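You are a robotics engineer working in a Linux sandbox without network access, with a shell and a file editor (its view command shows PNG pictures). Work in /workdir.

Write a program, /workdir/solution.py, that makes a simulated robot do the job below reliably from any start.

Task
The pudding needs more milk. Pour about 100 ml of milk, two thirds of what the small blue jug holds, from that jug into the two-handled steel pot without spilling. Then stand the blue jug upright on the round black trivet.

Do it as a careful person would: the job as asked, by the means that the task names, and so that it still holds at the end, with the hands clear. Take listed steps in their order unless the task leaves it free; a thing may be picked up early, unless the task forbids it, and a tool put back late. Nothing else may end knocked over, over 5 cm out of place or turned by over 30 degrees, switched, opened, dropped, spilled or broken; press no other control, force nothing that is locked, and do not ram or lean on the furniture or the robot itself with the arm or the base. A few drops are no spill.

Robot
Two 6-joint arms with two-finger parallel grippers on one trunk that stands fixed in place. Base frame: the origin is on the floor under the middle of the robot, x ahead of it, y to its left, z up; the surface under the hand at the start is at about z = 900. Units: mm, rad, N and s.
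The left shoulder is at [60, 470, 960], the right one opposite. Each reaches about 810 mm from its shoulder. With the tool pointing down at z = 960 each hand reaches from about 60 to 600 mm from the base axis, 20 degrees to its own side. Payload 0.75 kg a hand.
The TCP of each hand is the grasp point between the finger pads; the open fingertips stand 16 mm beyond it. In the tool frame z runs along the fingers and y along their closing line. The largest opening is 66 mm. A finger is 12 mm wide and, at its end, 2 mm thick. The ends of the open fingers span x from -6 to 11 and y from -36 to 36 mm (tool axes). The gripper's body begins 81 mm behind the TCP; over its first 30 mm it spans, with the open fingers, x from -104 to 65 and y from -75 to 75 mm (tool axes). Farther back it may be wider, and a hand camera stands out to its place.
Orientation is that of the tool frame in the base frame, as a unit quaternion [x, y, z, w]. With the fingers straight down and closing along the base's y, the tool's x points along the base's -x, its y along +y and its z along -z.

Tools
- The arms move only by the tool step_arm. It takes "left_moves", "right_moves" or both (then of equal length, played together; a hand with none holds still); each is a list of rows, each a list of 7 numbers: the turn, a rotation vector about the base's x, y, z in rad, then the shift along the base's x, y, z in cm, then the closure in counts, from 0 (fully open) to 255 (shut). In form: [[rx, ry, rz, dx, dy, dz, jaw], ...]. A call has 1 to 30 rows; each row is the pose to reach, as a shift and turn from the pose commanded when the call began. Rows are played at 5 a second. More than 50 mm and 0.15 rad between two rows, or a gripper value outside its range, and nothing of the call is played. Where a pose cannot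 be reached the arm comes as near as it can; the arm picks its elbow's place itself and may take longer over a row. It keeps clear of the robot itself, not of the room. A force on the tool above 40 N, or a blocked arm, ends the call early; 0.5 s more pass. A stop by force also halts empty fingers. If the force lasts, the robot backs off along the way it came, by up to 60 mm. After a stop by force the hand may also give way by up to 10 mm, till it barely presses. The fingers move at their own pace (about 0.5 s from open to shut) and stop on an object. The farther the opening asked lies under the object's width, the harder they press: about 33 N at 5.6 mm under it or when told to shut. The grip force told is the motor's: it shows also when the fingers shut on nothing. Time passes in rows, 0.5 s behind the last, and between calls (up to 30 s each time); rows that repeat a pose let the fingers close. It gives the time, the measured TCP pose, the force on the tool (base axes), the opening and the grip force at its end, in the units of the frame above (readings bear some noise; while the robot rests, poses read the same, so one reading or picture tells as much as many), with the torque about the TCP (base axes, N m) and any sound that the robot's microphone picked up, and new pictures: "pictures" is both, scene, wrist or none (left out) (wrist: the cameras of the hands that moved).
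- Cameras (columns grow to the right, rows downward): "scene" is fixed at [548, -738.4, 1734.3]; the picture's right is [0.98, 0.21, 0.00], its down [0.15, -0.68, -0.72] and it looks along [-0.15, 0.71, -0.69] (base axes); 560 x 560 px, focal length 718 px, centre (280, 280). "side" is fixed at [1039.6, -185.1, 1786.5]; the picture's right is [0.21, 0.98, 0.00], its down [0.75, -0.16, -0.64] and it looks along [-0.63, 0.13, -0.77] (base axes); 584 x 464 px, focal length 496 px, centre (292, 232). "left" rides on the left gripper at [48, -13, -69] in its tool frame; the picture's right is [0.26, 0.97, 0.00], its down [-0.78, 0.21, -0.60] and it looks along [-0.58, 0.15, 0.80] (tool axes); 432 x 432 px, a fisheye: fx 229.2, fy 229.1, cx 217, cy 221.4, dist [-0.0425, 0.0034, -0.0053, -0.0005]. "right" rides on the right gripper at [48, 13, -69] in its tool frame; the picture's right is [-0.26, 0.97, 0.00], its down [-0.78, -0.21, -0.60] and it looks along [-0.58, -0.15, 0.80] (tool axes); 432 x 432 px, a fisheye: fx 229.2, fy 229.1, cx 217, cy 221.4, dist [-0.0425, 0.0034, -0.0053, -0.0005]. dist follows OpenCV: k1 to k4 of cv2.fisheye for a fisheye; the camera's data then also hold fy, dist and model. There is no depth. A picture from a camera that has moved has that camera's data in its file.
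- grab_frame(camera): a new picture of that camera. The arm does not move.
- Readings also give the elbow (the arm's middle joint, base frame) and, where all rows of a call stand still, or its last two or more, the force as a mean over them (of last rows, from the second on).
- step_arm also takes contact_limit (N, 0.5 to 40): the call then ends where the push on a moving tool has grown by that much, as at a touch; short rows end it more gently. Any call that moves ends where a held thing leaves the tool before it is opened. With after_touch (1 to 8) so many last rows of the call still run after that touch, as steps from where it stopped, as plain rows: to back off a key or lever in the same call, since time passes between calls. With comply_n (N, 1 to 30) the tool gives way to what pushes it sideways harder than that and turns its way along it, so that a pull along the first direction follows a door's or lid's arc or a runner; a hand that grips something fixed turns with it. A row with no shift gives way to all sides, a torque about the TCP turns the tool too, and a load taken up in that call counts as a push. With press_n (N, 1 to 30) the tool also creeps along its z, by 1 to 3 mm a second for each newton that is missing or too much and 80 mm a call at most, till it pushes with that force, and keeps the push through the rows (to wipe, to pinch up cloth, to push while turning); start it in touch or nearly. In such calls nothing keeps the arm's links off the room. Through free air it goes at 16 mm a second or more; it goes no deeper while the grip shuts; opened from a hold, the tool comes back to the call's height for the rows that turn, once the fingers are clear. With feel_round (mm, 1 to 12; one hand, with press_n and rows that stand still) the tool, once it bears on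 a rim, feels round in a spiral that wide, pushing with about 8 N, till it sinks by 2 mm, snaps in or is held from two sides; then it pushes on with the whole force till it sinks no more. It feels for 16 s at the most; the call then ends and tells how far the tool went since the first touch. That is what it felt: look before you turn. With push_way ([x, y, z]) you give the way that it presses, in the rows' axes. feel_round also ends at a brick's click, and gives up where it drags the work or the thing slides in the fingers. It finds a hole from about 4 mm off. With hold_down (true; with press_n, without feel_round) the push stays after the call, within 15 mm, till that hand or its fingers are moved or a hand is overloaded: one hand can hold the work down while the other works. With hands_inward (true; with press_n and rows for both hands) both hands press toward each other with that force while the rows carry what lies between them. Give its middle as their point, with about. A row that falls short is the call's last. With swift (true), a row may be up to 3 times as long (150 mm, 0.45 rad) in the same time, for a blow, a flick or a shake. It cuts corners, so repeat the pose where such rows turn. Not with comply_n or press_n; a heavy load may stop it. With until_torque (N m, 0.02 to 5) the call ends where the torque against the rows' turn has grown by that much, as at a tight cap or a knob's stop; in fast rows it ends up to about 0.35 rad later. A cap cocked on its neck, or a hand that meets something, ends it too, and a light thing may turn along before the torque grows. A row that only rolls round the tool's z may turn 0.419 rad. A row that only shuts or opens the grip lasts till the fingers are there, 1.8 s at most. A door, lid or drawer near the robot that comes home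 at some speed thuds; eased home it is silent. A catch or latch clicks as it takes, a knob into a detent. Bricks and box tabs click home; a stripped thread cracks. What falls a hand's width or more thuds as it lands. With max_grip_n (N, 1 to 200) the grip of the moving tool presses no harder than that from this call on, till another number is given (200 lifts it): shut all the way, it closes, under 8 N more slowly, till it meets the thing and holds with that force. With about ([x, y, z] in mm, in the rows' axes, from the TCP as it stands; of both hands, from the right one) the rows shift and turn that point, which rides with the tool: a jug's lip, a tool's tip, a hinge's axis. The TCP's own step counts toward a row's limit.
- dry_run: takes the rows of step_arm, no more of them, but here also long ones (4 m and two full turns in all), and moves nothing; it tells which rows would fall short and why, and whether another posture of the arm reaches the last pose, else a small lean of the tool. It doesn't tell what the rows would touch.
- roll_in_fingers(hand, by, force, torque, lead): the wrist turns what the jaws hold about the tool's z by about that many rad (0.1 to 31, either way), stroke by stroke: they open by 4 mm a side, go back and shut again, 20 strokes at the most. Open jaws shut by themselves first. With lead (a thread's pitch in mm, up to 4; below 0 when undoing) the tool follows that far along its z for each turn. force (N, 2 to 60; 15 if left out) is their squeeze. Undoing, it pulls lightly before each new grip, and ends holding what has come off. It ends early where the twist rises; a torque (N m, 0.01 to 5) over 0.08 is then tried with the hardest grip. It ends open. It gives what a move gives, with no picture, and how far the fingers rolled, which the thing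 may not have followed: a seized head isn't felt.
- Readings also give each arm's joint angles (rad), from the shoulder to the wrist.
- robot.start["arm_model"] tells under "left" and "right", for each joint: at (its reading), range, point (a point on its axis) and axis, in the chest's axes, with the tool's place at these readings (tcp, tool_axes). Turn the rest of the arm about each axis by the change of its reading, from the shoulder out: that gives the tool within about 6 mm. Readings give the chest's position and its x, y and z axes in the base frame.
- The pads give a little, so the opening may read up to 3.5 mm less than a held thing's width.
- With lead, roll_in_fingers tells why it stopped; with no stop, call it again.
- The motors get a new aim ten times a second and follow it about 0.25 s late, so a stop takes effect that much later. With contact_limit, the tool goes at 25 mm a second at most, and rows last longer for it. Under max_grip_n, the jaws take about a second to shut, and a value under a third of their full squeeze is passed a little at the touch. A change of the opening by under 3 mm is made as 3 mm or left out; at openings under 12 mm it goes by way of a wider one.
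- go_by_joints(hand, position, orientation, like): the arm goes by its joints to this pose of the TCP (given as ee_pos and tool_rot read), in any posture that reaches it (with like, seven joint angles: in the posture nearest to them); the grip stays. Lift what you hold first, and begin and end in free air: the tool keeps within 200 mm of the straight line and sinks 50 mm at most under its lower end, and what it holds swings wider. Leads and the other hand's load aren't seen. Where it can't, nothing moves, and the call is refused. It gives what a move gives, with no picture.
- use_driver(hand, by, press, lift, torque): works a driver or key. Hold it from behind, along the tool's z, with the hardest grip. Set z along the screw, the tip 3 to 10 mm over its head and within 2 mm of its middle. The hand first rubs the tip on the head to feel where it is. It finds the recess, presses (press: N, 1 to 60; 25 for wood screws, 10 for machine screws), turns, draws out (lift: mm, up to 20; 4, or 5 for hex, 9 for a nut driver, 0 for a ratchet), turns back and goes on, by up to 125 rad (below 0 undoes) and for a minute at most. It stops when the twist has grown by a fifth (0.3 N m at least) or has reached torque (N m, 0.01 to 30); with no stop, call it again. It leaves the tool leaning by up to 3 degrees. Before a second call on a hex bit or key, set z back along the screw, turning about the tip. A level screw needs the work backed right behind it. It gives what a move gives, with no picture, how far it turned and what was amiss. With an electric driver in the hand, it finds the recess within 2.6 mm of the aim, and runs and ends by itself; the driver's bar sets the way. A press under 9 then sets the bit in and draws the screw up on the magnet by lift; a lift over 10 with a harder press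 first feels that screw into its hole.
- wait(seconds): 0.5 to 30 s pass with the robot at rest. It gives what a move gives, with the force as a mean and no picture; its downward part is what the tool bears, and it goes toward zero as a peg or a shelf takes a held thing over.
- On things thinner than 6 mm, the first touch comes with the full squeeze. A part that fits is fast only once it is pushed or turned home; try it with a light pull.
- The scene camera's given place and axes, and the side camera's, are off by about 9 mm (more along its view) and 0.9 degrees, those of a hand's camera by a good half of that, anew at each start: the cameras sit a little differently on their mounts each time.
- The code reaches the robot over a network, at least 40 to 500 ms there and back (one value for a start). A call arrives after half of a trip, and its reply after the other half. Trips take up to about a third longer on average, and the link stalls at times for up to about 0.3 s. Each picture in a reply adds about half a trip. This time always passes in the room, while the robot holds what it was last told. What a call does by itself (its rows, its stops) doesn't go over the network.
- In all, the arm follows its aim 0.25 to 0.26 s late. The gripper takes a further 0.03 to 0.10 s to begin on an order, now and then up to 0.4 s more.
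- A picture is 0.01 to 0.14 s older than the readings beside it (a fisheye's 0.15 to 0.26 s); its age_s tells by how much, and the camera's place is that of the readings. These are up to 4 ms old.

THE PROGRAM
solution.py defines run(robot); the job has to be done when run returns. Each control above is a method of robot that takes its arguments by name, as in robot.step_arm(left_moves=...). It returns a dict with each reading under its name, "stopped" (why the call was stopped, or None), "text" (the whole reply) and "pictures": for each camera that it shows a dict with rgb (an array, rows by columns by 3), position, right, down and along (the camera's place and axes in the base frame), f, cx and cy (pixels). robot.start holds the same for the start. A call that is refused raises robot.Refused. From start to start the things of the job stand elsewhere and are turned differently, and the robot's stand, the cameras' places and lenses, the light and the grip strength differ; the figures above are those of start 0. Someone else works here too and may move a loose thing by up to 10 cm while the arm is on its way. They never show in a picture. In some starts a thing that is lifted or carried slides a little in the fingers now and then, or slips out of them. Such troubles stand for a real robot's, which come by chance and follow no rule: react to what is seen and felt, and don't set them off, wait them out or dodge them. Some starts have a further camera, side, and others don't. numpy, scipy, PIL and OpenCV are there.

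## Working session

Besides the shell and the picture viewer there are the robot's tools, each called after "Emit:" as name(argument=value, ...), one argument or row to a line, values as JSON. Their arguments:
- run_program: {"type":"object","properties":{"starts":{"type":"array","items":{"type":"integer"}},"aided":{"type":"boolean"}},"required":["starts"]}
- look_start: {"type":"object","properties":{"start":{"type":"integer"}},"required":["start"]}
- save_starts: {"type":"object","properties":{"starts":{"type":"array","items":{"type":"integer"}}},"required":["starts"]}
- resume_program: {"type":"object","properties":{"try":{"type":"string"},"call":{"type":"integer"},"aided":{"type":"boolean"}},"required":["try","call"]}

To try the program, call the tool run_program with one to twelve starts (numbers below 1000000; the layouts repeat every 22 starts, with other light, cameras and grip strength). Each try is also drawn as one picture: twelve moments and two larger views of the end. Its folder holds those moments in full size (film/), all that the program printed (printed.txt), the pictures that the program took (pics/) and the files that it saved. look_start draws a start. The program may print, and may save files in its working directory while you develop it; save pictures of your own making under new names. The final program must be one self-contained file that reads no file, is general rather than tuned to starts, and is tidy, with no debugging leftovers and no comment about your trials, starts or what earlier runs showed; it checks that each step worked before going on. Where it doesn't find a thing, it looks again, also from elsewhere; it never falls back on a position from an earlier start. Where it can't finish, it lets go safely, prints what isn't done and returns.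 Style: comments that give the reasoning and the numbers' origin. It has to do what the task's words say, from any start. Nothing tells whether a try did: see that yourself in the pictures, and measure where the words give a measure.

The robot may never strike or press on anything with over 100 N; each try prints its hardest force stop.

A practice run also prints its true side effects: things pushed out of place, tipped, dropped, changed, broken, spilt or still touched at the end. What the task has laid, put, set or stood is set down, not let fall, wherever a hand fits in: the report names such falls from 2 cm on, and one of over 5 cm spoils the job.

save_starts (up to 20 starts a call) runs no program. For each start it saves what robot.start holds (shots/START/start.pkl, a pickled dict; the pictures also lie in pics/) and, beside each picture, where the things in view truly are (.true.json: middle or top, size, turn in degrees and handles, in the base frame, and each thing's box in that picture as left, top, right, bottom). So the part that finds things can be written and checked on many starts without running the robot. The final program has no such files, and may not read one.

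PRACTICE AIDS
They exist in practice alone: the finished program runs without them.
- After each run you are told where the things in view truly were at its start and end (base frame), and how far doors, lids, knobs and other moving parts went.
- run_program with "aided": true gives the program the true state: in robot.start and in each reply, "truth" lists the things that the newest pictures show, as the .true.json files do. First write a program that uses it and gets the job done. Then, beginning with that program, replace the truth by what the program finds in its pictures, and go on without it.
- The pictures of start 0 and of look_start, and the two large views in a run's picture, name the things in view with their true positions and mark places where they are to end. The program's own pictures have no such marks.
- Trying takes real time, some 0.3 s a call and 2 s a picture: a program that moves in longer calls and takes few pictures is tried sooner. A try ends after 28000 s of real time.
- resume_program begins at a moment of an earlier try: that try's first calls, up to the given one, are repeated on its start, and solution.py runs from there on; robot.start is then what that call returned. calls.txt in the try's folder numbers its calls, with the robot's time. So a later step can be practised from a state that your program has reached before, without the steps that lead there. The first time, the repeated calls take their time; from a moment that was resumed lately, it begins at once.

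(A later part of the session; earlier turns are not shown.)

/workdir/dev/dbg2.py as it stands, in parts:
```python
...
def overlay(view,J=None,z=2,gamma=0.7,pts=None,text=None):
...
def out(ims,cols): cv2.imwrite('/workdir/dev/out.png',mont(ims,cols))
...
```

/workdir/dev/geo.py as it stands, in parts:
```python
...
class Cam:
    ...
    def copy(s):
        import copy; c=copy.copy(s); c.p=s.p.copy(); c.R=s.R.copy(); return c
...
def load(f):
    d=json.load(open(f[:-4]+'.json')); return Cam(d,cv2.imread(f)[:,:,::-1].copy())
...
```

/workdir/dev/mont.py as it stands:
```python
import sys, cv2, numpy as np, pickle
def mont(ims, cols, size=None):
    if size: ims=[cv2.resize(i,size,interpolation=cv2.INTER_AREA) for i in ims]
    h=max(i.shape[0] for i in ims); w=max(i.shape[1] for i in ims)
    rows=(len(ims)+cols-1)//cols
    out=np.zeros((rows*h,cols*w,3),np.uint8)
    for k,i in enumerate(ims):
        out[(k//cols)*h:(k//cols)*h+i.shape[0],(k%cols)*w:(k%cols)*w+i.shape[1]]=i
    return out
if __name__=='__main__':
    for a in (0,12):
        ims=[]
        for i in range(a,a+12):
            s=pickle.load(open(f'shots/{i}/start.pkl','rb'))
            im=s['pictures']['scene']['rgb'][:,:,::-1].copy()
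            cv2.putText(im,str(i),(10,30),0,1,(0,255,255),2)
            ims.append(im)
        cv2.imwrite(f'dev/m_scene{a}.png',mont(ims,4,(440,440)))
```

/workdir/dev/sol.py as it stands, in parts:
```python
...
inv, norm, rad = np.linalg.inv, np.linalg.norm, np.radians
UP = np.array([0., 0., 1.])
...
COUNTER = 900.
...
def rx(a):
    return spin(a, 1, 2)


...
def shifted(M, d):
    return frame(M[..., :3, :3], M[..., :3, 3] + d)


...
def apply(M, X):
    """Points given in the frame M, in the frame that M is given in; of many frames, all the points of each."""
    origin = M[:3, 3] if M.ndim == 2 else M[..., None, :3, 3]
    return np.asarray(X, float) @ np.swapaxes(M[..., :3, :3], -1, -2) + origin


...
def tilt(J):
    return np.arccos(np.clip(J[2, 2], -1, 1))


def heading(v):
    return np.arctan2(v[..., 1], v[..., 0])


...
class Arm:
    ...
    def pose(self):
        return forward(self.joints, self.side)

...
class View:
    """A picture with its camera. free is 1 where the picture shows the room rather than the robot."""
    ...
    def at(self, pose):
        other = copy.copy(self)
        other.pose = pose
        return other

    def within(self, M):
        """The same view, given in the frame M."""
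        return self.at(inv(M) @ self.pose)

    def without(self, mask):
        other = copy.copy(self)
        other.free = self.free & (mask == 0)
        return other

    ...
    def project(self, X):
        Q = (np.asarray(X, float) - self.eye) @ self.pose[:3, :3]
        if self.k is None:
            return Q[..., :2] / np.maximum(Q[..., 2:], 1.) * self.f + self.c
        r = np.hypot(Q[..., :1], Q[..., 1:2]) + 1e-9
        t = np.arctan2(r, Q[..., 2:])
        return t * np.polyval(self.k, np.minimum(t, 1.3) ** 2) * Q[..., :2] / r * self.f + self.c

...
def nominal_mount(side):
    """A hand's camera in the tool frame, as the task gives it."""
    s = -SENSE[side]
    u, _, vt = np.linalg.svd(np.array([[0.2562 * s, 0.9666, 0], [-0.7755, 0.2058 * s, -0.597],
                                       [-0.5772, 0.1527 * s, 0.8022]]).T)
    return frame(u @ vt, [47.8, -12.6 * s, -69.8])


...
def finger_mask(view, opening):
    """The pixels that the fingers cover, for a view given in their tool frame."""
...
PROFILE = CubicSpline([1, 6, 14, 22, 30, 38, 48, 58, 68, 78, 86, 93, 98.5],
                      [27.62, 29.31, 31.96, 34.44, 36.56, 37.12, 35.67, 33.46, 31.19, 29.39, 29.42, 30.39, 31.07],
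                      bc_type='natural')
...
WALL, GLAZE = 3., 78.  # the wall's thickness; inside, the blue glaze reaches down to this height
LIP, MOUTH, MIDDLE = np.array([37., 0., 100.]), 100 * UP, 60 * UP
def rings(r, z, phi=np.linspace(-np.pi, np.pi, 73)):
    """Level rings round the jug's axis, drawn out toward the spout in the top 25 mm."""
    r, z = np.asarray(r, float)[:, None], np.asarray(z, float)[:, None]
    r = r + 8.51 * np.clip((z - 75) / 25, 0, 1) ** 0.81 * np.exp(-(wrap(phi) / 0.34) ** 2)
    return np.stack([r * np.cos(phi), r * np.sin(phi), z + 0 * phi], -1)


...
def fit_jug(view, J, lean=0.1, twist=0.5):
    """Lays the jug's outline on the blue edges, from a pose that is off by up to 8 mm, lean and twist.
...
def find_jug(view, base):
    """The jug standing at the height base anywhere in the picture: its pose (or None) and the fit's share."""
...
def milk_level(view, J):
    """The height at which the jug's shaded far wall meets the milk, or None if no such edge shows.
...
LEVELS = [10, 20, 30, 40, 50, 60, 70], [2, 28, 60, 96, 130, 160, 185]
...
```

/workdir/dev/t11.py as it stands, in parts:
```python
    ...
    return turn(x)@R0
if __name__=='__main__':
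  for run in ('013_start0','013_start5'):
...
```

View /workdir/runs/024_start124/film.png

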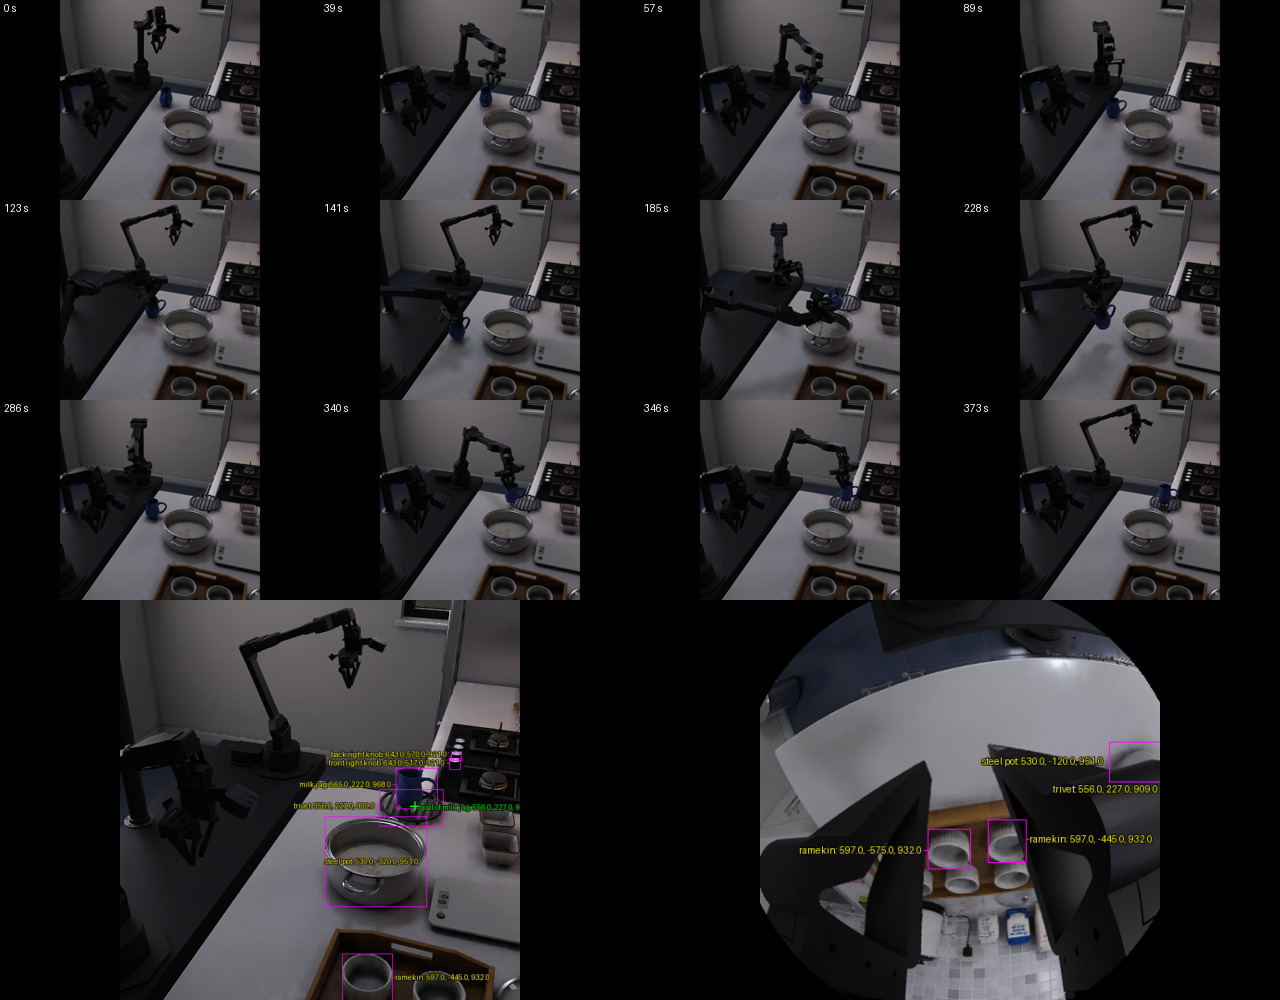

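```bash
cd /workdir; ls runs/024_start124 runs/024_start124/film; ls runs/024_start124/pics | head -8; ls runs/024_start124/pics | wc -l; grep -n -i -B6 -A8 "left the tool" runs/024_start124/calls.txt | cut -c1-220; head -5 runs/024_start124/calls.txt | cut -c1-250; cat dev/t16.py
```

```text
runs/024_start124:
calls.txt
film
film.png
pics
printed.txt
solution.py

runs/024_start124/film:
00_0s.png
01_39s.png
02_57s.png
03_89s.png
04_123s.png
05_141s.png
06_185s.png
07_228s.png
08_286s.png
09_340s.png
10_346s.png
11_373s.png
000_left.json
000_left.png
000_right.json
000_right.png
000_scene.json
000_scene.png
000_side.json
000_side.png
172
1 0.2 s grab_frame
2 4.5 s step_arm
3 4.8 s grab_frame
4 5.6 s grab_frame
5 6.6 s grab_frame
from dbg2 import *
ims=[]
for run in sys.argv[1:]:
    L=pickle.load(open(f'/workdir/runs/{run}/log.pkl','rb'))
    for i,v,r in logged(run,by=('gauge',)):
        J,s=find_jug(v,COUNTER); J,s=fit_jug(v,J)
        h=milk_level(v,J)
        local=v.within(J)
        pts=None if h is None else apply(J,rings(PROFILE([h])-WALL,[h],heading(-local.eye)+np.linspace(-.7,.7,7))[0])
        im=overlay(v,None,z=3,pts=pts); c=((v.project(apply(J,85*UP))+.5)*3).astype(int)
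        im=np.pad(im,((170,170),(170,170),(0,0)))[c[1]:c[1]+340,c[0]:c[0]+340].copy()
        cv2.putText(im,f'{run[4:]} {i} {h and round(h,1)}',(5,20),0,0.6,(0,255,255),2); ims.append(im)
out(ims,4)
```

```bash
cd /workdir/dev; cat dbg2.py | head -60; cat ../runs/024_start124/pics/003_*.json; ls ../runs/024_start124/pics/*.png | xargs -n1 basename | tr '\n' ' '
```

```text
import pickle, sys, glob, json
sys.path.insert(0,'/workdir/dev')
from sol import *
from mont import mont
np.set_printoptions(suppress=True,precision=2,linewidth=170)
deg=np.degrees
def truth(r,name):
    t=[t for t in r.get('truth',[]) if t['name']==name and 'centre' in t]; return t[0] if t else None
def true_jug(j):
    R=rz(np.radians(j['yaw']+180)); return frame(R,np.array([*j['centre'][:2],j['foot_top_z'][0]])+R[:,0]*18.4)
def show(M): return f"{M[:3,3].round(1)} {np.degrees(Rotation.from_matrix(M[:3,:3]).as_rotvec()).round(1)}"
def overlay(view,J=None,z=2,gamma=0.7,pts=None,text=None):
    im=(255*(view.rgb[:,:,::-1]/255.)**gamma).astype('uint8'); im=cv2.resize(im,None,fx=z,fy=z,interpolation=cv2.INTER_CUBIC)
    if J is not None:
        X,_=JUG.outline(view.within(J))
        for u in view.within(J).project(X): cv2.circle(im,tuple(np.round((u+.5)*z-.5).astype(int)),1 if z>2 else 0,(0,255,255),-1)
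    if pts is not None:
        for u in view.project(np.asarray(pts).reshape(-1,3)): cv2.circle(im,tuple(np.round((u+.5)*z-.5).astype(int)),1 if z>1 else 0,(0,0,255),-1)
    if text is not None: cv2.putText(im,str(text),(5,22),0,0.7,(0,255,255),2)
    return im
def out(ims,cols): cv2.imwrite('/workdir/dev/out.png',mont(ims,cols))
def shot(i):
    s=pickle.load(open(f'/workdir/shots/{i}/start.pkl','rb')); th={}
    for k in (i%22,i%22+22):
        for f in glob.glob(f'/workdir/shots/{k}/pics/*.true.json'):
            for t in json.load(open(f))['things']:
                if 'centre' in t: th[t['name']]=t
                elif t['name']=='trivet': th.setdefault('trivet',{'centre':t['top']})
    return s,th
def hview(pic,r,cam,m=None):
    m=shifted(nominal_mount(cam),[4,0,-7]) if m is None else m; v=View(pic,m); v=v.without(finger_mask(v,r[cam+'_gripper_width'])); return v.at(forward(np.delete(r[cam+'_joint angles'],2),cam)@m)
def shot_view(s,cam):
    return hview(s['pictures'][cam],s,cam) if cam in ('left','right') else View(s['pictures'][cam])
def circle(P,r,n=90): return apply(P,r*level(np.linspace(0,2*np.pi,n)))

def logged(run,by=None):
    L=pickle.load(open(f'/workdir/runs/{run}/log.pkl','rb')); res=[]
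    for i,(k,a,r) in enumerate(L):
        if 'view' in r and (by is None or r.get('by') in by):
            pose,mount,op=r['view']; v=View(r['pictures'][a['camera']],mount)
            x,y=np.moveaxis((np.indices(v.free.shape)[::-1].T.swapaxes(0,1)-v.c)/v.f,-1,0)
            res.append((i,v.without(finger_mask(v,op)|(np.hypot(x,y)>1)|(y>0.63)).at(pose),r))
    return res
{"position": [241.6, 263.2, 1141.7], "right": [0.7527, 0.6583, -0.0093], "down": [0.3249, -0.3592, 0.8749], "along": [0.5726, -0.6616, -0.4842], "f": 229.2, "cx": 217.0, "cy": 221.4, "fy": 229.1, "dist": [-0.0425, 0.0034, -0.0053, -0.0005], "model": "fisheye", "age_s": 0.175}000_left.png 000_right.png 000_scene.png 000_side.png 001_scene.png 003_left.png 004_scene.png 005_side.png 009_right.png 015_left.png 021_left.png 026_left.png 030_left.png 033_left.png 037_left.png 038_scene.png 042_left.png 043_scene.png 047_left.png 050_left.png 053_scene.png 055_left.png 058_left.png 059_scene.png 060_side.png 066_right.png 072_right.png 075_right.png 081_right.png 084_right.png 087_right.png 088_scene.png 090_right.png 091_scene.png 093_right.png 094_scene.png 096_right.png 097_scene.png 099_right.png 100_scene.png 102_right.png 103_scene.png 106_scene.png 107_side.png 112_left.png 114_left.png 117_left.png 119_left.png 122_left.png 124_left.png 126_left.png 136_right.png 137_scene.png 139_right.png 140_scene.png 142_right.png 143_scene.png 145_right.png 146_scene.png 148_right.png 149_scene.png 163_right.png 166_right.png 173_left.png 174_scene.png 175_side.png 178_left.png 184_left.png 189_left.png 193_left.png 196_left.png 200_left.png 201_scene.png 203_left.png 204_scene.png 206_left.png 207_scene.png 209_left.png 210_scene.png 212_left.png 213_scene.png 214_scene.png 226_left.png 230_left.png 231_scene.png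 232_side.png 
```

```bash
cd /workdir/dev; cat > t29.py <<'E'
# independent look at the milk level in the pictures of unlogged runs
from dbg2 import *
import os
from multiprocessing import Pool
def one(d):
    res=[]
    for f in sorted(glob.glob(d+'/pics/*_left.png')+glob.glob(d+'/pics/*_right.png')):
        p=json.load(open(f[:-3]+'json')); p['rgb']=cv2.imread(f)[:,:,::-1]; side='left' if 'left' in f else 'right'
        v=View(p); aim=v.eye+190*v.pose[:3,:3]@rx(rad(18))[:,2]
        if abs(aim[2]-1000)>22 or f.endswith(('000_left.png','000_right.png')): continue
        m=shifted(nominal_mount(side),[4,0,-7]); y,x=(np.indices(v.free.shape)-v.c[::-1,None,None])/v.f[0]
        v=v.without(finger_mask(v.at(m),66)|(np.hypot(x,y)>1)|(y>0.63))
        J,s=find_jug(v,COUNTER)
        if J is None or s<0.6: continue
        J,s=fit_jug(v,J)
        if norm(apply(J,MOUTH)-aim)>70 or tilt(J)>0.25: continue
        h=milk_level(v,J); local=v.within(J)
        pts=None if h is None else apply(J,rings(PROFILE([h])-WALL,[h],heading(-local.eye)+np.linspace(-.7,.7,5))[0])
        im=overlay(v,None,z=2,pts=pts); c=((v.project(apply(J,88*UP))+.5)*2).astype(int)
        im=np.pad(im,((100,100),(105,105),(0,0)))[c[1]:c[1]+200,c[0]:c[0]+210].copy()
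        ml=None if h is None else round(float(np.interp(h,*LEVELS)))
        cv2.putText(im,f"{d.split('start')[-1]} #{os.path.basename(f)[:3]} {ml}",(5,16),0,0.5,(0,255,255),2); res.append((os.path.basename(f)[:3],ml,im))
    return d,res
if __name__=='__main__':
    ds=sorted(sum((glob.glob(f'/workdir/runs/{a}*') for a in sys.argv[1:]),[])); ims=[]
    for d,res in Pool(4).map(one,ds):
        print(d.split('/')[-1],[(a,b) for a,b,_ in res]); ims+=[r[2] for r in res]
    out(ims,6)
E
time python t29.py 024
```

```text
024_start120 [('003', 149)]
024_start121 [('003', 150), ('166', 49)]
024_start122 [('003', 151), ('202', 47)]
024_start123 [('177', 57), ('273', None)]
024_start124 [('003', 153), ('055', None), ('058', None), ('173', 56)]
024_start125 [('003', 149)]
024_start126 [('003', 149), ('170', 47)]
024_start127 [('003', 149), ('169', 58)]
024_start128 [('003', 152), ('219', None), ('222', 56)]
024_start129 [('006', 151), ('175', 54)]
024_start130 [('003', 150), ('165', 46)]
024_start131 [('003', 148), ('204', 48)]
real	0m13.908s
user	0m20.734s
sys	0m0.852s
```

View /workdir/dev/out.png

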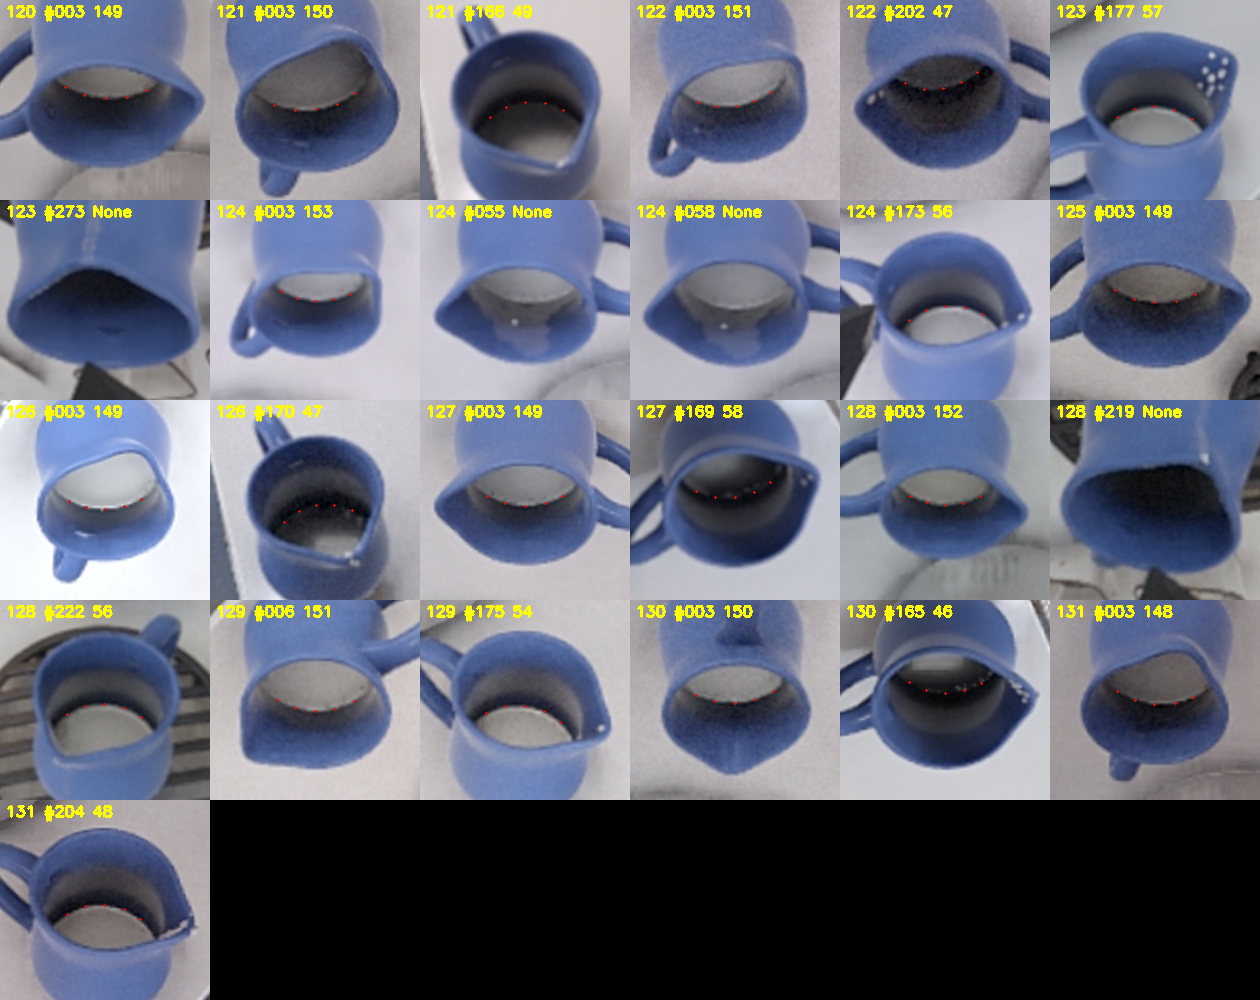

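```bash
cd /workdir/dev; sed -i 's/abs(aim\[2\]-1000)>22/abs(aim[2]-1009)>45/' t29.py; python t29.py 024_start120 024_start123 024_start125; cp out.png out2.png
cat > t30.py <<'E'
from dbg2 import *
ims=[]
for d in sorted(sum((glob.glob(f'/workdir/runs/{a}*') for a in sys.argv[1:]),[])):
    im=cv2.imread(sorted(glob.glob(d+'/film/*.png'))[-1]); im=(255*(im/255.)**0.7).astype('uint8'); im=cv2.resize(im,(400,400),interpolation=cv2.INTER_AREA)
    cv2.putText(im,d.split('start')[-1],(5,22),0,0.7,(0,255,255),2); ims.append(im)
out(ims,4)
E
python t30.py 024
```

```text
024_start120 [('003', 149), ('148', 49)]
024_start123 [('003', 151), ('177', 57), ('273', None)]
024_start125 [('003', 149), ('099', 50)]
```

View /workdir/dev/out.png

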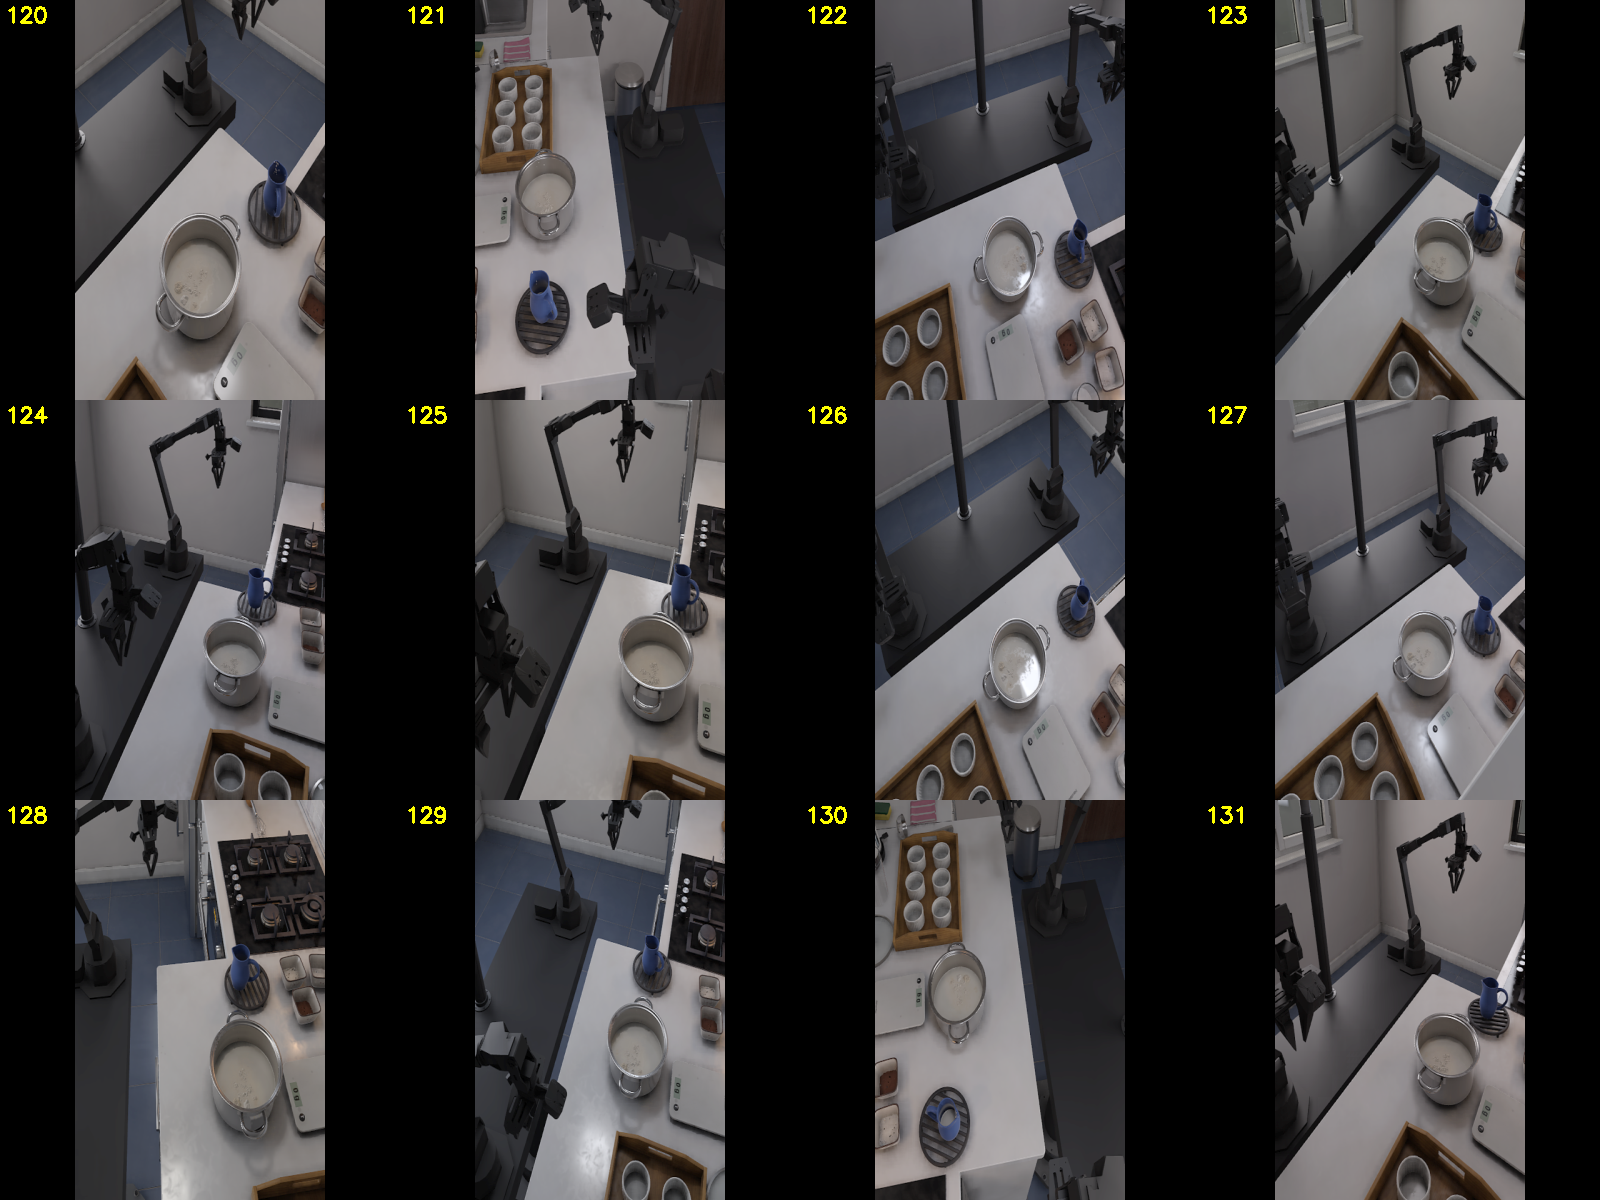

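Emit:
run_program(
  starts=[132,133,134,135,136,137,138,139,140,141],
  aided=false,
)

```text
start 132: the program ran to its end; ended at 309 s after 198 calls; force stops 0; side effects: none; picture: runs/025_start132/film.png
truly, at the start (base frame, mm): milk jug middle [365.0, 111.0, 950.0], turned 125.0 degrees; steel pot middle [580.0, -70.0, 951.0], turned -90.0 degrees; trivet top [584.0, 285.0, 918.0], turned 0.0 degrees; ramekin middle [647.0, -525.0, 932.0], turned -53.0 degrees; trivet middle [584.0, 285.0, 909.0], turned 0.0 degrees; ramekin middle [647.0, -395.0, 932.0], turned -90.0 degrees
truly, at the end (base frame, mm): milk jug middle [559.0, 311.0, 965.0], turned 106.0 degrees; steel pot middle [580.0, -70.0, 951.0], turned -90.0 degrees; trivet top [583.0, 287.0, 918.0], turned 0.0 degrees; trivet middle [584.0, 286.0, 909.0], turned 0.0 degrees; ramekin middle [647.0, -525.0, 932.0], turned -53.0 degrees; ramekin middle [647.0, -395.0, 932.0], turned -90.0 degrees
truly, parts that move: top baking drawer unit drawer slides from 0 (shut) to 470 (open) mm: 0 at the start, 0 to 0 on the way, 0 at the end; second baking drawer unit drawer slides from 0 (shut) to 470 (open) mm: 0 at the start, 0 to 0 on the way, 0 at the end; oven temperature dial turns from 0 (shut) to 260 (open) degrees: 0 at the start, 0 to 0 on the way, 0 at the end; kitchen scale tare button slides from 0 (shut) to 2 (open) mm: -0 at the start, -0 to -0 on the way, -0 at the end; front right knob turns from 0 (shut) to 160 (open) degrees: 0 at the start, 0 to 0 on the way, 0 at the end; back right knob turns from 0 (shut) to 160 (open) degrees: 0 at the start, 0 to 0 on the way, 0 at the end; back left knob turns from 0 (shut) to 160 (open) degrees: 0 at the start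, 0 to 0 on the way, 0 at the end
Done: about 101 of 100 ml are poured.
Done: the jug stands on the trivet.

start 133: the program ran to its end; ended at 342 s after 213 calls; force stops 0; side effects: none; picture: runs/025_start133/film.png
truly, at the start (base frame, mm): milk jug middle [326.0, 171.0, 950.0], turned 116.0 degrees; steel pot middle [530.0, -70.0, 951.0], turned -90.0 degrees; trivet top [582.0, 215.0, 918.0], turned 109.0 degrees; ramekin middle [597.0, -525.0, 932.0], turned -53.0 degrees; ramekin middle [597.0, -395.0, 932.0], turned -90.0 degrees; ramekin middle [597.0, -655.0, 932.0], turned -16.0 degrees; trivet middle [582.0, 215.0, 909.0], turned 109.0 degrees; wooden tray middle [662.0, -525.0, 931.0], turned -90.0 degrees
truly, at the end (base frame, mm): milk jug middle [591.0, 215.0, 968.0], turned -12.0 degrees; steel pot middle [530.0, -70.0, 951.0], turned -90.0 degrees; ramekin middle [597.0, -525.0, 932.0], turned -53.0 degrees; ramekin middle [597.0, -395.0, 932.0], turned -90.0 degrees; ramekin middle [597.0, -655.0, 932.0], turned -16.0 degrees
truly, parts that move: top baking drawer unit drawer slides from 0 (shut) to 470 (open) mm: 0 at the start, 0 to 0 on the way, 0 at the end; oven temperature dial turns from 0 (shut) to 260 (open) degrees: 0 at the start, 0 to 0 on the way, 0 at the end; front right knob turns from 0 (shut) to 160 (open) degrees: 0 at the start, 0 to 0 on the way, 0 at the end; second baking drawer unit drawer slides from 0 (shut) to 470 (open) mm: 0 at the start, 0 to 0 on the way, 0 at the end; kitchen scale tare button slides from 0 (shut) to 2 (open) mm: -0 at the start, -0 to -0 on the way, -0 at the end; back right knob turns from 0 (shut) to 160 (open) degrees: 0 at the start, 0 to 0 on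 the way, 0 at the end; back left knob turns from 0 (shut) to 160 (open) degrees: 0 at the start, 0 to 0 on the way, 0 at the end
Done: about 101 of 100 ml are poured.
Done: the jug stands on the trivet.

start 134: the program ran to its end; ended at 235 s after 147 calls; force stops 0; side effects: none; picture: runs/025_start134/film.png
truly, at the start (base frame, mm): milk jug middle [345.0, -11.0, 950.0], turned 92.0 degrees; steel pot middle [530.0, -120.0, 951.0], turned -90.0 degrees; trivet top [561.0, 206.0, 918.0], turned 91.0 degrees; ramekin middle [597.0, -445.0, 932.0], turned -90.0 degrees; ramekin middle [597.0, -575.0, 932.0], turned -53.0 degrees; front right knob middle [643.0, 517.0, 921.0], turned to 0.0 degrees (shut 0.0, open 160.0); oven temperature dial middle [535.0, 431.0, 808.0], turned to 0.0 degrees (shut 0.0, open 260.0); back right knob middle [643.0, 570.0, 921.0], turned to 0.0 degrees (shut 0.0, open 160.0); back left knob middle [643.0, 623.0, 921.0], turned to 0.0 degrees (shut 0.0, open 160.0); ramekin middle [597.0, -705.0, 932.0], turned -16.0 degrees; trivet middle [561.0, 206.0, 909.0], turned 91.0 degrees
truly, at the end (base frame, mm): milk jug middle [572.0, 193.0, 968.0], turned -32.0 degrees; steel pot middle [530.0, -120.0, 951.0], turned -90.0 degrees; trivet top [561.0, 206.0, 918.0], turned 91.0 degrees; ramekin middle [597.0, -445.0, 932.0], turned -90.0 degrees; ramekin middle [597.0, -575.0, 932.0], turned -53.0 degrees; front right knob middle [643.0, 517.0, 921.0], turned to 0.0 degrees (shut 0.0, open 160.0)
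truly, parts that move: front right knob turns from 0 (shut) to 160 (open) degrees: 0 at the start, 0 to 0 on the way, 0 at the end; oven temperature dial turns from 0 (shut) to 260 (open) degrees: 0 at the start, 0 to 0 on the way, 0 at the end; back right knob turns from 0 (shut) to 160 (open) degrees: 0 at the start, 0 to 0 on the way, 0 at the end; back left knob turns from 0 (shut) to 160 (open) degrees: 0 at the start, 0 to 0 on the way, 0 at the end; top baking drawer unit drawer slides from 0 (shut) to 470 (open) mm: 0 at the start, 0 to 0 on the way, 0 at the end; kitchen scale tare button slides from 0 (shut) to 2 (open) mm: -0 at the start, -0 to -0 on the way, -0 at the end; second baking drawer unit drawer slides from 0 (shut) to 470 (open) mm: 0 at the start, 0 to 0 on the way, 0 at the end; front left knob turns from 0 (shut) to 160 (open) degrees: 0 at the start, 0 to 0 on the way, 0 at the end
Done: about 104 of 100 ml are poured.
Done: the jug stands on the trivet.

start 135: the program ran to its end; ended at 392 s after 279 calls; force stops 0; side effects: none; picture: runs/025_start135/film.png
truly, at the start (base frame, mm): milk jug middle [287.0, 252.0, 950.0], turned 76.0 degrees; steel pot middle [524.0, -60.0, 951.0], turned 94.0 degrees; trivet top [550.0, 282.0, 918.0], turned 115.0 degrees; ramekin middle [597.0, -475.0, 932.0], turned -53.0 degrees; trivet middle [550.0, 282.0, 909.0], turned 115.0 degrees; ramekin middle [597.0, -345.0, 932.0], turned -90.0 degrees; ramekin middle [597.0, -605.0, 932.0], turned -16.0 degrees; wooden tray middle [662.0, -475.0, 931.0], turned -90.0 degrees
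truly, at the end (base frame, mm): milk jug middle [560.0, 270.0, 968.0], turned -33.0 degrees; steel pot middle [524.0, -60.0, 951.0], turned 94.0 degrees; trivet top [550.0, 282.0, 918.0], turned 116.0 degrees; ramekin middle [597.0, -475.0, 932.0], turned -53.0 degrees; ramekin middle [597.0, -345.0, 932.0], turned -90.0 degrees; trivet middle [550.0, 282.0, 909.0], turned 116.0 degrees; ramekin middle [597.0, -605.0, 932.0], turned -16.0 degrees; oven temperature dial middle [535.0, 531.0, 808.0], turned to 0.0 degrees (shut 0.0, open 260.0); wooden tray middle [662.0, -475.0, 931.0], turned -90.0 degrees
truly, parts that move: top baking drawer unit drawer slides from 0 (shut) to 470 (open) mm: 0 at the start, 0 to 0 on the way, 0 at the end; oven temperature dial turns from 0 (shut) to 260 (open) degrees: 0 at the start, 0 to 0 on the way, 0 at the end; front right knob turns from 0 (shut) to 160 (open) degrees: 0 at the start, 0 to 0 on the way, 0 at the end; second baking drawer unit drawer slides from 0 (shut) to 470 (open) mm: 0 at the start, 0 to 0 on the way, 0 at the end; kitchen scale tare button slides from 0 (shut) to 2 (open) mm: -0 at the start, -0 to -0 on the way, -0 at the end; back right knob turns from 0 (shut) to 160 (open) degrees: 0 at the start, 0 to 0 on the way, 0 at the end; back left knob turns from 0 (shut) to 160 (open) degrees: 0 at the start, 0 to 0 on the way, 0 at the end
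Done: about 106 of 100 ml are poured.
Done: the jug stands on the trivet.

start 136: the program ran to its end; ended at 324 s after 204 calls; force stops 0; side effects: none; picture: runs/025_start136/film.png
truly, at the start (base frame, mm): milk jug middle [322.0, 145.0, 950.0], turned -103.0 degrees; steel pot middle [530.0, -70.0, 951.0], turned -90.0 degrees; trivet top [560.0, 246.0, 918.0], turned -158.0 degrees; ramekin middle [597.0, -525.0, 932.0], turned -53.0 degrees; ramekin middle [597.0, -395.0, 932.0], turned -90.0 degrees; trivet middle [560.0, 246.0, 909.0], turned -158.0 degrees; ramekin middle [597.0, -655.0, 932.0], turned -16.0 degrees; wooden tray middle [662.0, -525.0, 931.0], turned -90.0 degrees
truly, at the end (base frame, mm): milk jug middle [573.0, 230.0, 968.0], turned -16.0 degrees; steel pot middle [530.0, -70.0, 951.0], turned -90.0 degrees; ramekin middle [597.0, -525.0, 932.0], turned -53.0 degrees; ramekin middle [597.0, -395.0, 932.0], turned -90.0 degrees; trivet middle [560.0, 246.0, 909.0], turned -158.0 degrees; ramekin middle [597.0, -655.0, 932.0], turned -16.0 degrees; oven temperature dial middle [535.0, 481.0, 808.0], turned to 0.0 degrees (shut 0.0, open 260.0); front right knob middle [643.0, 567.0, 921.0], turned to 0.0 degrees (shut 0.0, open 160.0)
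truly, parts that move: top baking drawer unit drawer slides from 0 (shut) to 470 (open) mm: 0 at the start, 0 to 0 on the way, 0 at the end; oven temperature dial turns from 0 (shut) to 260 (open) degrees: 0 at the start, 0 to 0 on the way, 0 at the end; front right knob turns from 0 (shut) to 160 (open) degrees: 0 at the start, 0 to 0 on the way, 0 at the end; back right knob turns from 0 (shut) to 160 (open) degrees: 0 at the start, 0 to 0 on the way, 0 at the end; second baking drawer unit drawer slides from 0 (shut) to 470 (open) mm: 0 at the start, 0 to 0 on the way, 0 at the end; kitchen scale tare button slides from 0 (shut) to 2 (open) mm: -0 at the start, -0 to -0 on the way, -0 at the end; back left knob turns from 0 (shut) to 160 (open) degrees: 0 at the start, 0 to 0 on the way, 0 at the end
Done: about 96 of 100 ml are poured.
Done: the jug stands on the trivet.

start 137: the program ran to its end; ended at 177 s after 102 calls; force stops 0; side effects: none; picture: runs/025_start137/film.png
truly, at the start (base frame, mm): milk jug middle [436.0, 242.0, 950.0], turned -88.0 degrees; steel pot middle [517.0, -31.0, 951.0], turned -81.0 degrees; trivet top [594.0, 324.0, 918.0], turned -78.0 degrees; ramekin middle [597.0, -475.0, 932.0], turned -53.0 degrees; ramekin middle [597.0, -345.0, 932.0], turned -90.0 degrees; ramekin middle [597.0, -605.0, 932.0], turned -16.0 degrees; trivet middle [594.0, 324.0, 909.0], turned -78.0 degrees; wooden tray middle [662.0, -475.0, 931.0], turned -90.0 degrees
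truly, at the end (base frame, mm): milk jug middle [590.0, 308.0, 968.0], turned -48.0 degrees; steel pot middle [517.0, -31.0, 951.0], turned -81.0 degrees; trivet top [594.0, 324.0, 918.0], turned -78.0 degrees; ramekin middle [597.0, -475.0, 932.0], turned -53.0 degrees; ramekin middle [597.0, -345.0, 932.0], turned -90.0 degrees; ramekin middle [597.0, -605.0, 932.0], turned -16.0 degrees; trivet middle [594.0, 324.0, 909.0], turned -78.0 degrees; oven temperature dial middle [535.0, 531.0, 808.0], turned to 0.0 degrees (shut 0.0, open 260.0); front right knob middle [643.0, 617.0, 921.0], turned to 0.0 degrees (shut 0.0, open 160.0); wooden tray middle [662.0, -475.0, 931.0], turned -90.0 degrees
truly, parts that move: oven temperature dial turns from 0 (shut) to 260 (open) degrees: 0 at the start, 0 to 0 on the way, 0 at the end; top baking drawer unit drawer slides from 0 (shut) to 470 (open) mm: 0 at the start, 0 to 0 on the way, 0 at the end; front right knob turns from 0 (shut) to 160 (open) degrees: 0 at the start, 0 to 0 on the way, 0 at the end; second baking drawer unit drawer slides from 0 (shut) to 470 (open) mm: 0 at the start, 0 to 0 on the way, 0 at the end; kitchen scale tare button slides from 0 (shut) to 2 (open) mm: -0 at the start, -0 to -0 on the way, -0 at the end; back right knob turns from 0 (shut) to 160 (open) degrees: 0 at the start, 0 to 0 on the way, 0 at the end; back left knob turns from 0 (shut) to 160 (open) degrees: 0 at the start, 0 to 0 on the way, 0 at the end; front left knob turns from 0 (shut) to 160 (open) degrees: 0 at the start, 0 to 0 on the way, 0 at the end
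Done: about 95 of 100 ml are poured.
Done: the jug stands on the trivet.

start 138: the program ran to its end; ended at 466 s after 272 calls; force stops 0; side effects: none; picture: runs/025_start138/film.png
truly, at the start (base frame, mm): milk jug middle [294.0, 162.0, 950.0], turned -118.0 degrees; steel pot middle [530.0, -70.0, 951.0], turned -90.0 degrees; trivet top [619.0, 235.0, 918.0], turned 104.0 degrees; ramekin middle [597.0, -525.0, 932.0], turned -53.0 degrees; ramekin middle [597.0, -395.0, 932.0], turned -90.0 degrees; ramekin middle [597.0, -655.0, 932.0], turned -16.0 degrees; wooden tray middle [662.0, -525.0, 931.0], turned -90.0 degrees; trivet middle [619.0, 235.0, 909.0], turned 104.0 degrees
truly, at the end (base frame, mm): milk jug middle [612.0, 246.0, 968.0], turned -7.0 degrees; steel pot middle [530.0, -70.0, 951.0], turned -90.0 degrees; trivet top [619.0, 235.0, 918.0], turned 104.0 degrees; ramekin middle [597.0, -525.0, 932.0], turned -53.0 degrees; ramekin middle [597.0, -395.0, 932.0], turned -90.0 degrees; ramekin middle [597.0, -655.0, 932.0], turned -16.0 degrees; front right knob middle [643.0, 567.0, 921.0], turned to 0.0 degrees (shut 0.0, open 160.0); back right knob middle [643.0, 620.0, 921.0], turned to 0.0 degrees (shut 0.0, open 160.0)
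truly, parts that move: top baking drawer unit drawer slides from 0 (shut) to 470 (open) mm: 0 at the start, 0 to 0 on the way, 0 at the end; oven temperature dial turns from 0 (shut) to 260 (open) degrees: 0 at the start, 0 to 0 on the way, 0 at the end; front right knob turns from 0 (shut) to 160 (open) degrees: 0 at the start, 0 to 0 on the way, 0 at the end; back right knob turns from 0 (shut) to 160 (open) degrees: 0 at the start, 0 to 0 on the way, 0 at the end; second baking drawer unit drawer slides from 0 (shut) to 470 (open) mm: 0 at the start, 0 to 0 on the way, 0 at the end; kitchen scale tare button slides from 0 (shut) to 2 (open) mm: -0 at the start, -0 to -0 on the way, -0 at the end; back left knob turns from 0 (shut) to 160 (open) degrees: 0 at the start, 0 to 0 on the way, 0 at the end; front left knob turns from 0 (shut) to 160 (open) degrees: 0 at the start, 0 to 0 on the way, 0 at the end
Done: about 92 of 100 ml are poured.
Done: the jug stands on the trivet.

start 139: the program ran to its end; ended at 575 s after 348 calls; force stops 0; side effects: none; picture: runs/025_start139/film.png
truly, at the start (base frame, mm): milk jug middle [445.0, 123.0, 950.0], turned -103.0 degrees; steel pot middle [580.0, -120.0, 951.0], turned -90.0 degrees; trivet top [665.0, 193.0, 918.0], turned -87.0 degrees; ramekin middle [647.0, -445.0, 932.0], turned -90.0 degrees; ramekin middle [647.0, -575.0, 932.0], turned -53.0 degrees
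truly, at the end (base frame, mm): milk jug middle [663.0, 194.0, 968.0], turned -23.0 degrees; steel pot middle [580.0, -120.0, 951.0], turned -90.0 degrees; trivet top [665.0, 193.0, 918.0], turned -87.0 degrees; ramekin middle [647.0, -445.0, 932.0], turned -90.0 degrees; ramekin middle [647.0, -575.0, 932.0], turned -53.0 degrees
truly, parts that move: oven temperature dial turns from 0 (shut) to 260 (open) degrees: 0 at the start, 0 to 0 on the way, 0 at the end; top baking drawer unit drawer slides from 0 (shut) to 470 (open) mm: 0 at the start, 0 to 0 on the way, 0 at the end; front right knob turns from 0 (shut) to 160 (open) degrees: 0 at the start, 0 to 0 on the way, 0 at the end; second baking drawer unit drawer slides from 0 (shut) to 470 (open) mm: 0 at the start, 0 to 0 on the way, 0 at the end; kitchen scale tare button slides from 0 (shut) to 2 (open) mm: -0 at the start, -0 to -0 on the way, -0 at the end; back right knob turns from 0 (shut) to 160 (open) degrees: 0 at the start, 0 to 0 on the way, 0 at the end; back left knob turns from 0 (shut) to 160 (open) degrees: 0 at the start, 0 to 0 on the way, 0 at the end; front left knob turns from 0 (shut) to 160 (open) degrees: 0 at the start, 0 to 0 on the way, 0 at the end
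Done: about 101 of 100 ml are poured.
Done: the jug stands on the trivet.

start 140: the program ran to its end; ended at 287 s after 191 calls; force stops 0; side effects: none; picture: runs/025_start140/film.png
truly, at the start (base frame, mm): milk jug middle [295.0, -27.0, 950.0], turned 177.0 degrees; steel pot middle [530.0, -120.0, 951.0], turned -90.0 degrees; trivet top [550.0, 195.0, 918.0], turned 18.0 degrees; ramekin middle [597.0, -445.0, 932.0], turned -90.0 degrees; ramekin middle [597.0, -575.0, 932.0], turned -53.0 degrees; front right knob middle [643.0, 517.0, 921.0], turned to 0.0 degrees (shut 0.0, open 160.0); oven temperature dial middle [535.0, 431.0, 808.0], turned to 0.0 degrees (shut 0.0, open 260.0); back right knob middle [643.0, 570.0, 921.0], turned to 0.0 degrees (shut 0.0, open 160.0); ramekin middle [597.0, -705.0, 932.0], turned -16.0 degrees; back left knob middle [643.0, 623.0, 921.0], turned to 0.0 degrees (shut 0.0, open 160.0); trivet middle [550.0, 195.0, 909.0], turned 18.0 degrees; wooden tray middle [662.0, -575.0, 931.0], turned -90.0 degrees
truly, at the end (base frame, mm): milk jug middle [559.0, 184.0, 968.0], turned -47.0 degrees; steel pot middle [530.0, -120.0, 951.0], turned -90.0 degrees; ramekin middle [597.0, -445.0, 932.0], turned -90.0 degrees; ramekin middle [597.0, -575.0, 932.0], turned -53.0 degrees; front right knob middle [643.0, 517.0, 921.0], turned to 0.0 degrees (shut 0.0, open 160.0)
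truly, parts that move: front right knob turns from 0 (shut) to 160 (open) degrees: 0 at the start, 0 to 0 on the way, 0 at the end; oven temperature dial turns from 0 (shut) to 260 (open) degrees: 0 at the start, 0 to 0 on the way, 0 at the end; back right knob turns from 0 (shut) to 160 (open) degrees: 0 at the start, 0 to 0 on the way, 0 at the end; back left knob turns from 0 (shut) to 160 (open) degrees: 0 at the start, 0 to 0 on the way, 0 at the end; top baking drawer unit drawer slides from 0 (shut) to 470 (open) mm: 0 at the start, 0 to 0 on the way, 0 at the end; kitchen scale tare button slides from 0 (shut) to 2 (open) mm: -0 at the start, -0 to -0 on the way, -0 at the end; second baking drawer unit drawer slides from 0 (shut) to 470 (open) mm: 0 at the start, 0 to 0 on the way, 0 at the end; front left knob turns from 0 (shut) to 160 (open) degrees: 0 at the start, 0 to 0 on the way, 0 at the end
Done: about 97 of 100 ml are poured.
Done: the jug stands on the trivet.

start 141: the program ran to its end; ended at 388 s after 202 calls; force stops 0; side effects: none; picture: runs/025_start141/film.png
truly, at the start (base frame, mm): milk jug middle [415.0, 203.0, 950.0], turned -129.0 degrees; steel pot middle [528.0, -51.0, 951.0], turned -90.0 degrees; trivet top [619.0, 268.0, 918.0], turned 6.0 degrees; ramekin middle [597.0, -525.0, 932.0], turned -53.0 degrees; ramekin middle [597.0, -395.0, 932.0], turned -90.0 degrees; ramekin middle [597.0, -655.0, 932.0], turned -16.0 degrees; wooden tray middle [662.0, -525.0, 931.0], turned -90.0 degrees; trivet middle [619.0, 268.0, 909.0], turned 6.0 degrees
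truly, at the end (base frame, mm): milk jug middle [620.0, 270.0, 968.0], turned -3.0 degrees; steel pot middle [528.0, -51.0, 951.0], turned -90.0 degrees; trivet top [619.0, 268.0, 918.0], turned 6.0 degrees; ramekin middle [597.0, -525.0, 932.0], turned -53.0 degrees; ramekin middle [597.0, -395.0, 932.0], turned -90.0 degrees; ramekin middle [597.0, -655.0, 932.0], turned -16.0 degrees; oven temperature dial middle [535.0, 481.0, 808.0], turned to 0.0 degrees (shut 0.0, open 260.0); front right knob middle [643.0, 567.0, 921.0], turned to 0.0 degrees (shut 0.0, open 160.0)
truly, parts that move: top baking drawer unit drawer slides from 0 (shut) to 470 (open) mm: 0 at the start, 0 to 0 on the way, 0 at the end; oven temperature dial turns from 0 (shut) to 260 (open) degrees: 0 at the start, 0 to 0 on the way, 0 at the end; front right knob turns from 0 (shut) to 160 (open) degrees: 0 at the start, 0 to 0 on the way, 0 at the end; back right knob turns from 0 (shut) to 160 (open) degrees: 0 at the start, 0 to 0 on the way, 0 at the end; second baking drawer unit drawer slides from 0 (shut) to 470 (open) mm: 0 at the start, 0 to 0 on the way, 0 at the end; kitchen scale tare button slides from 0 (shut) to 2 (open) mm: -0 at the start, -0 to -0 on the way, -0 at the end; back left knob turns from 0 (shut) to 160 (open) degrees: 0 at the start, 0 to 0 on the way, 0 at the end
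Done: about 102 of 100 ml are poured.
Done: the jug stands on the trivet.
```

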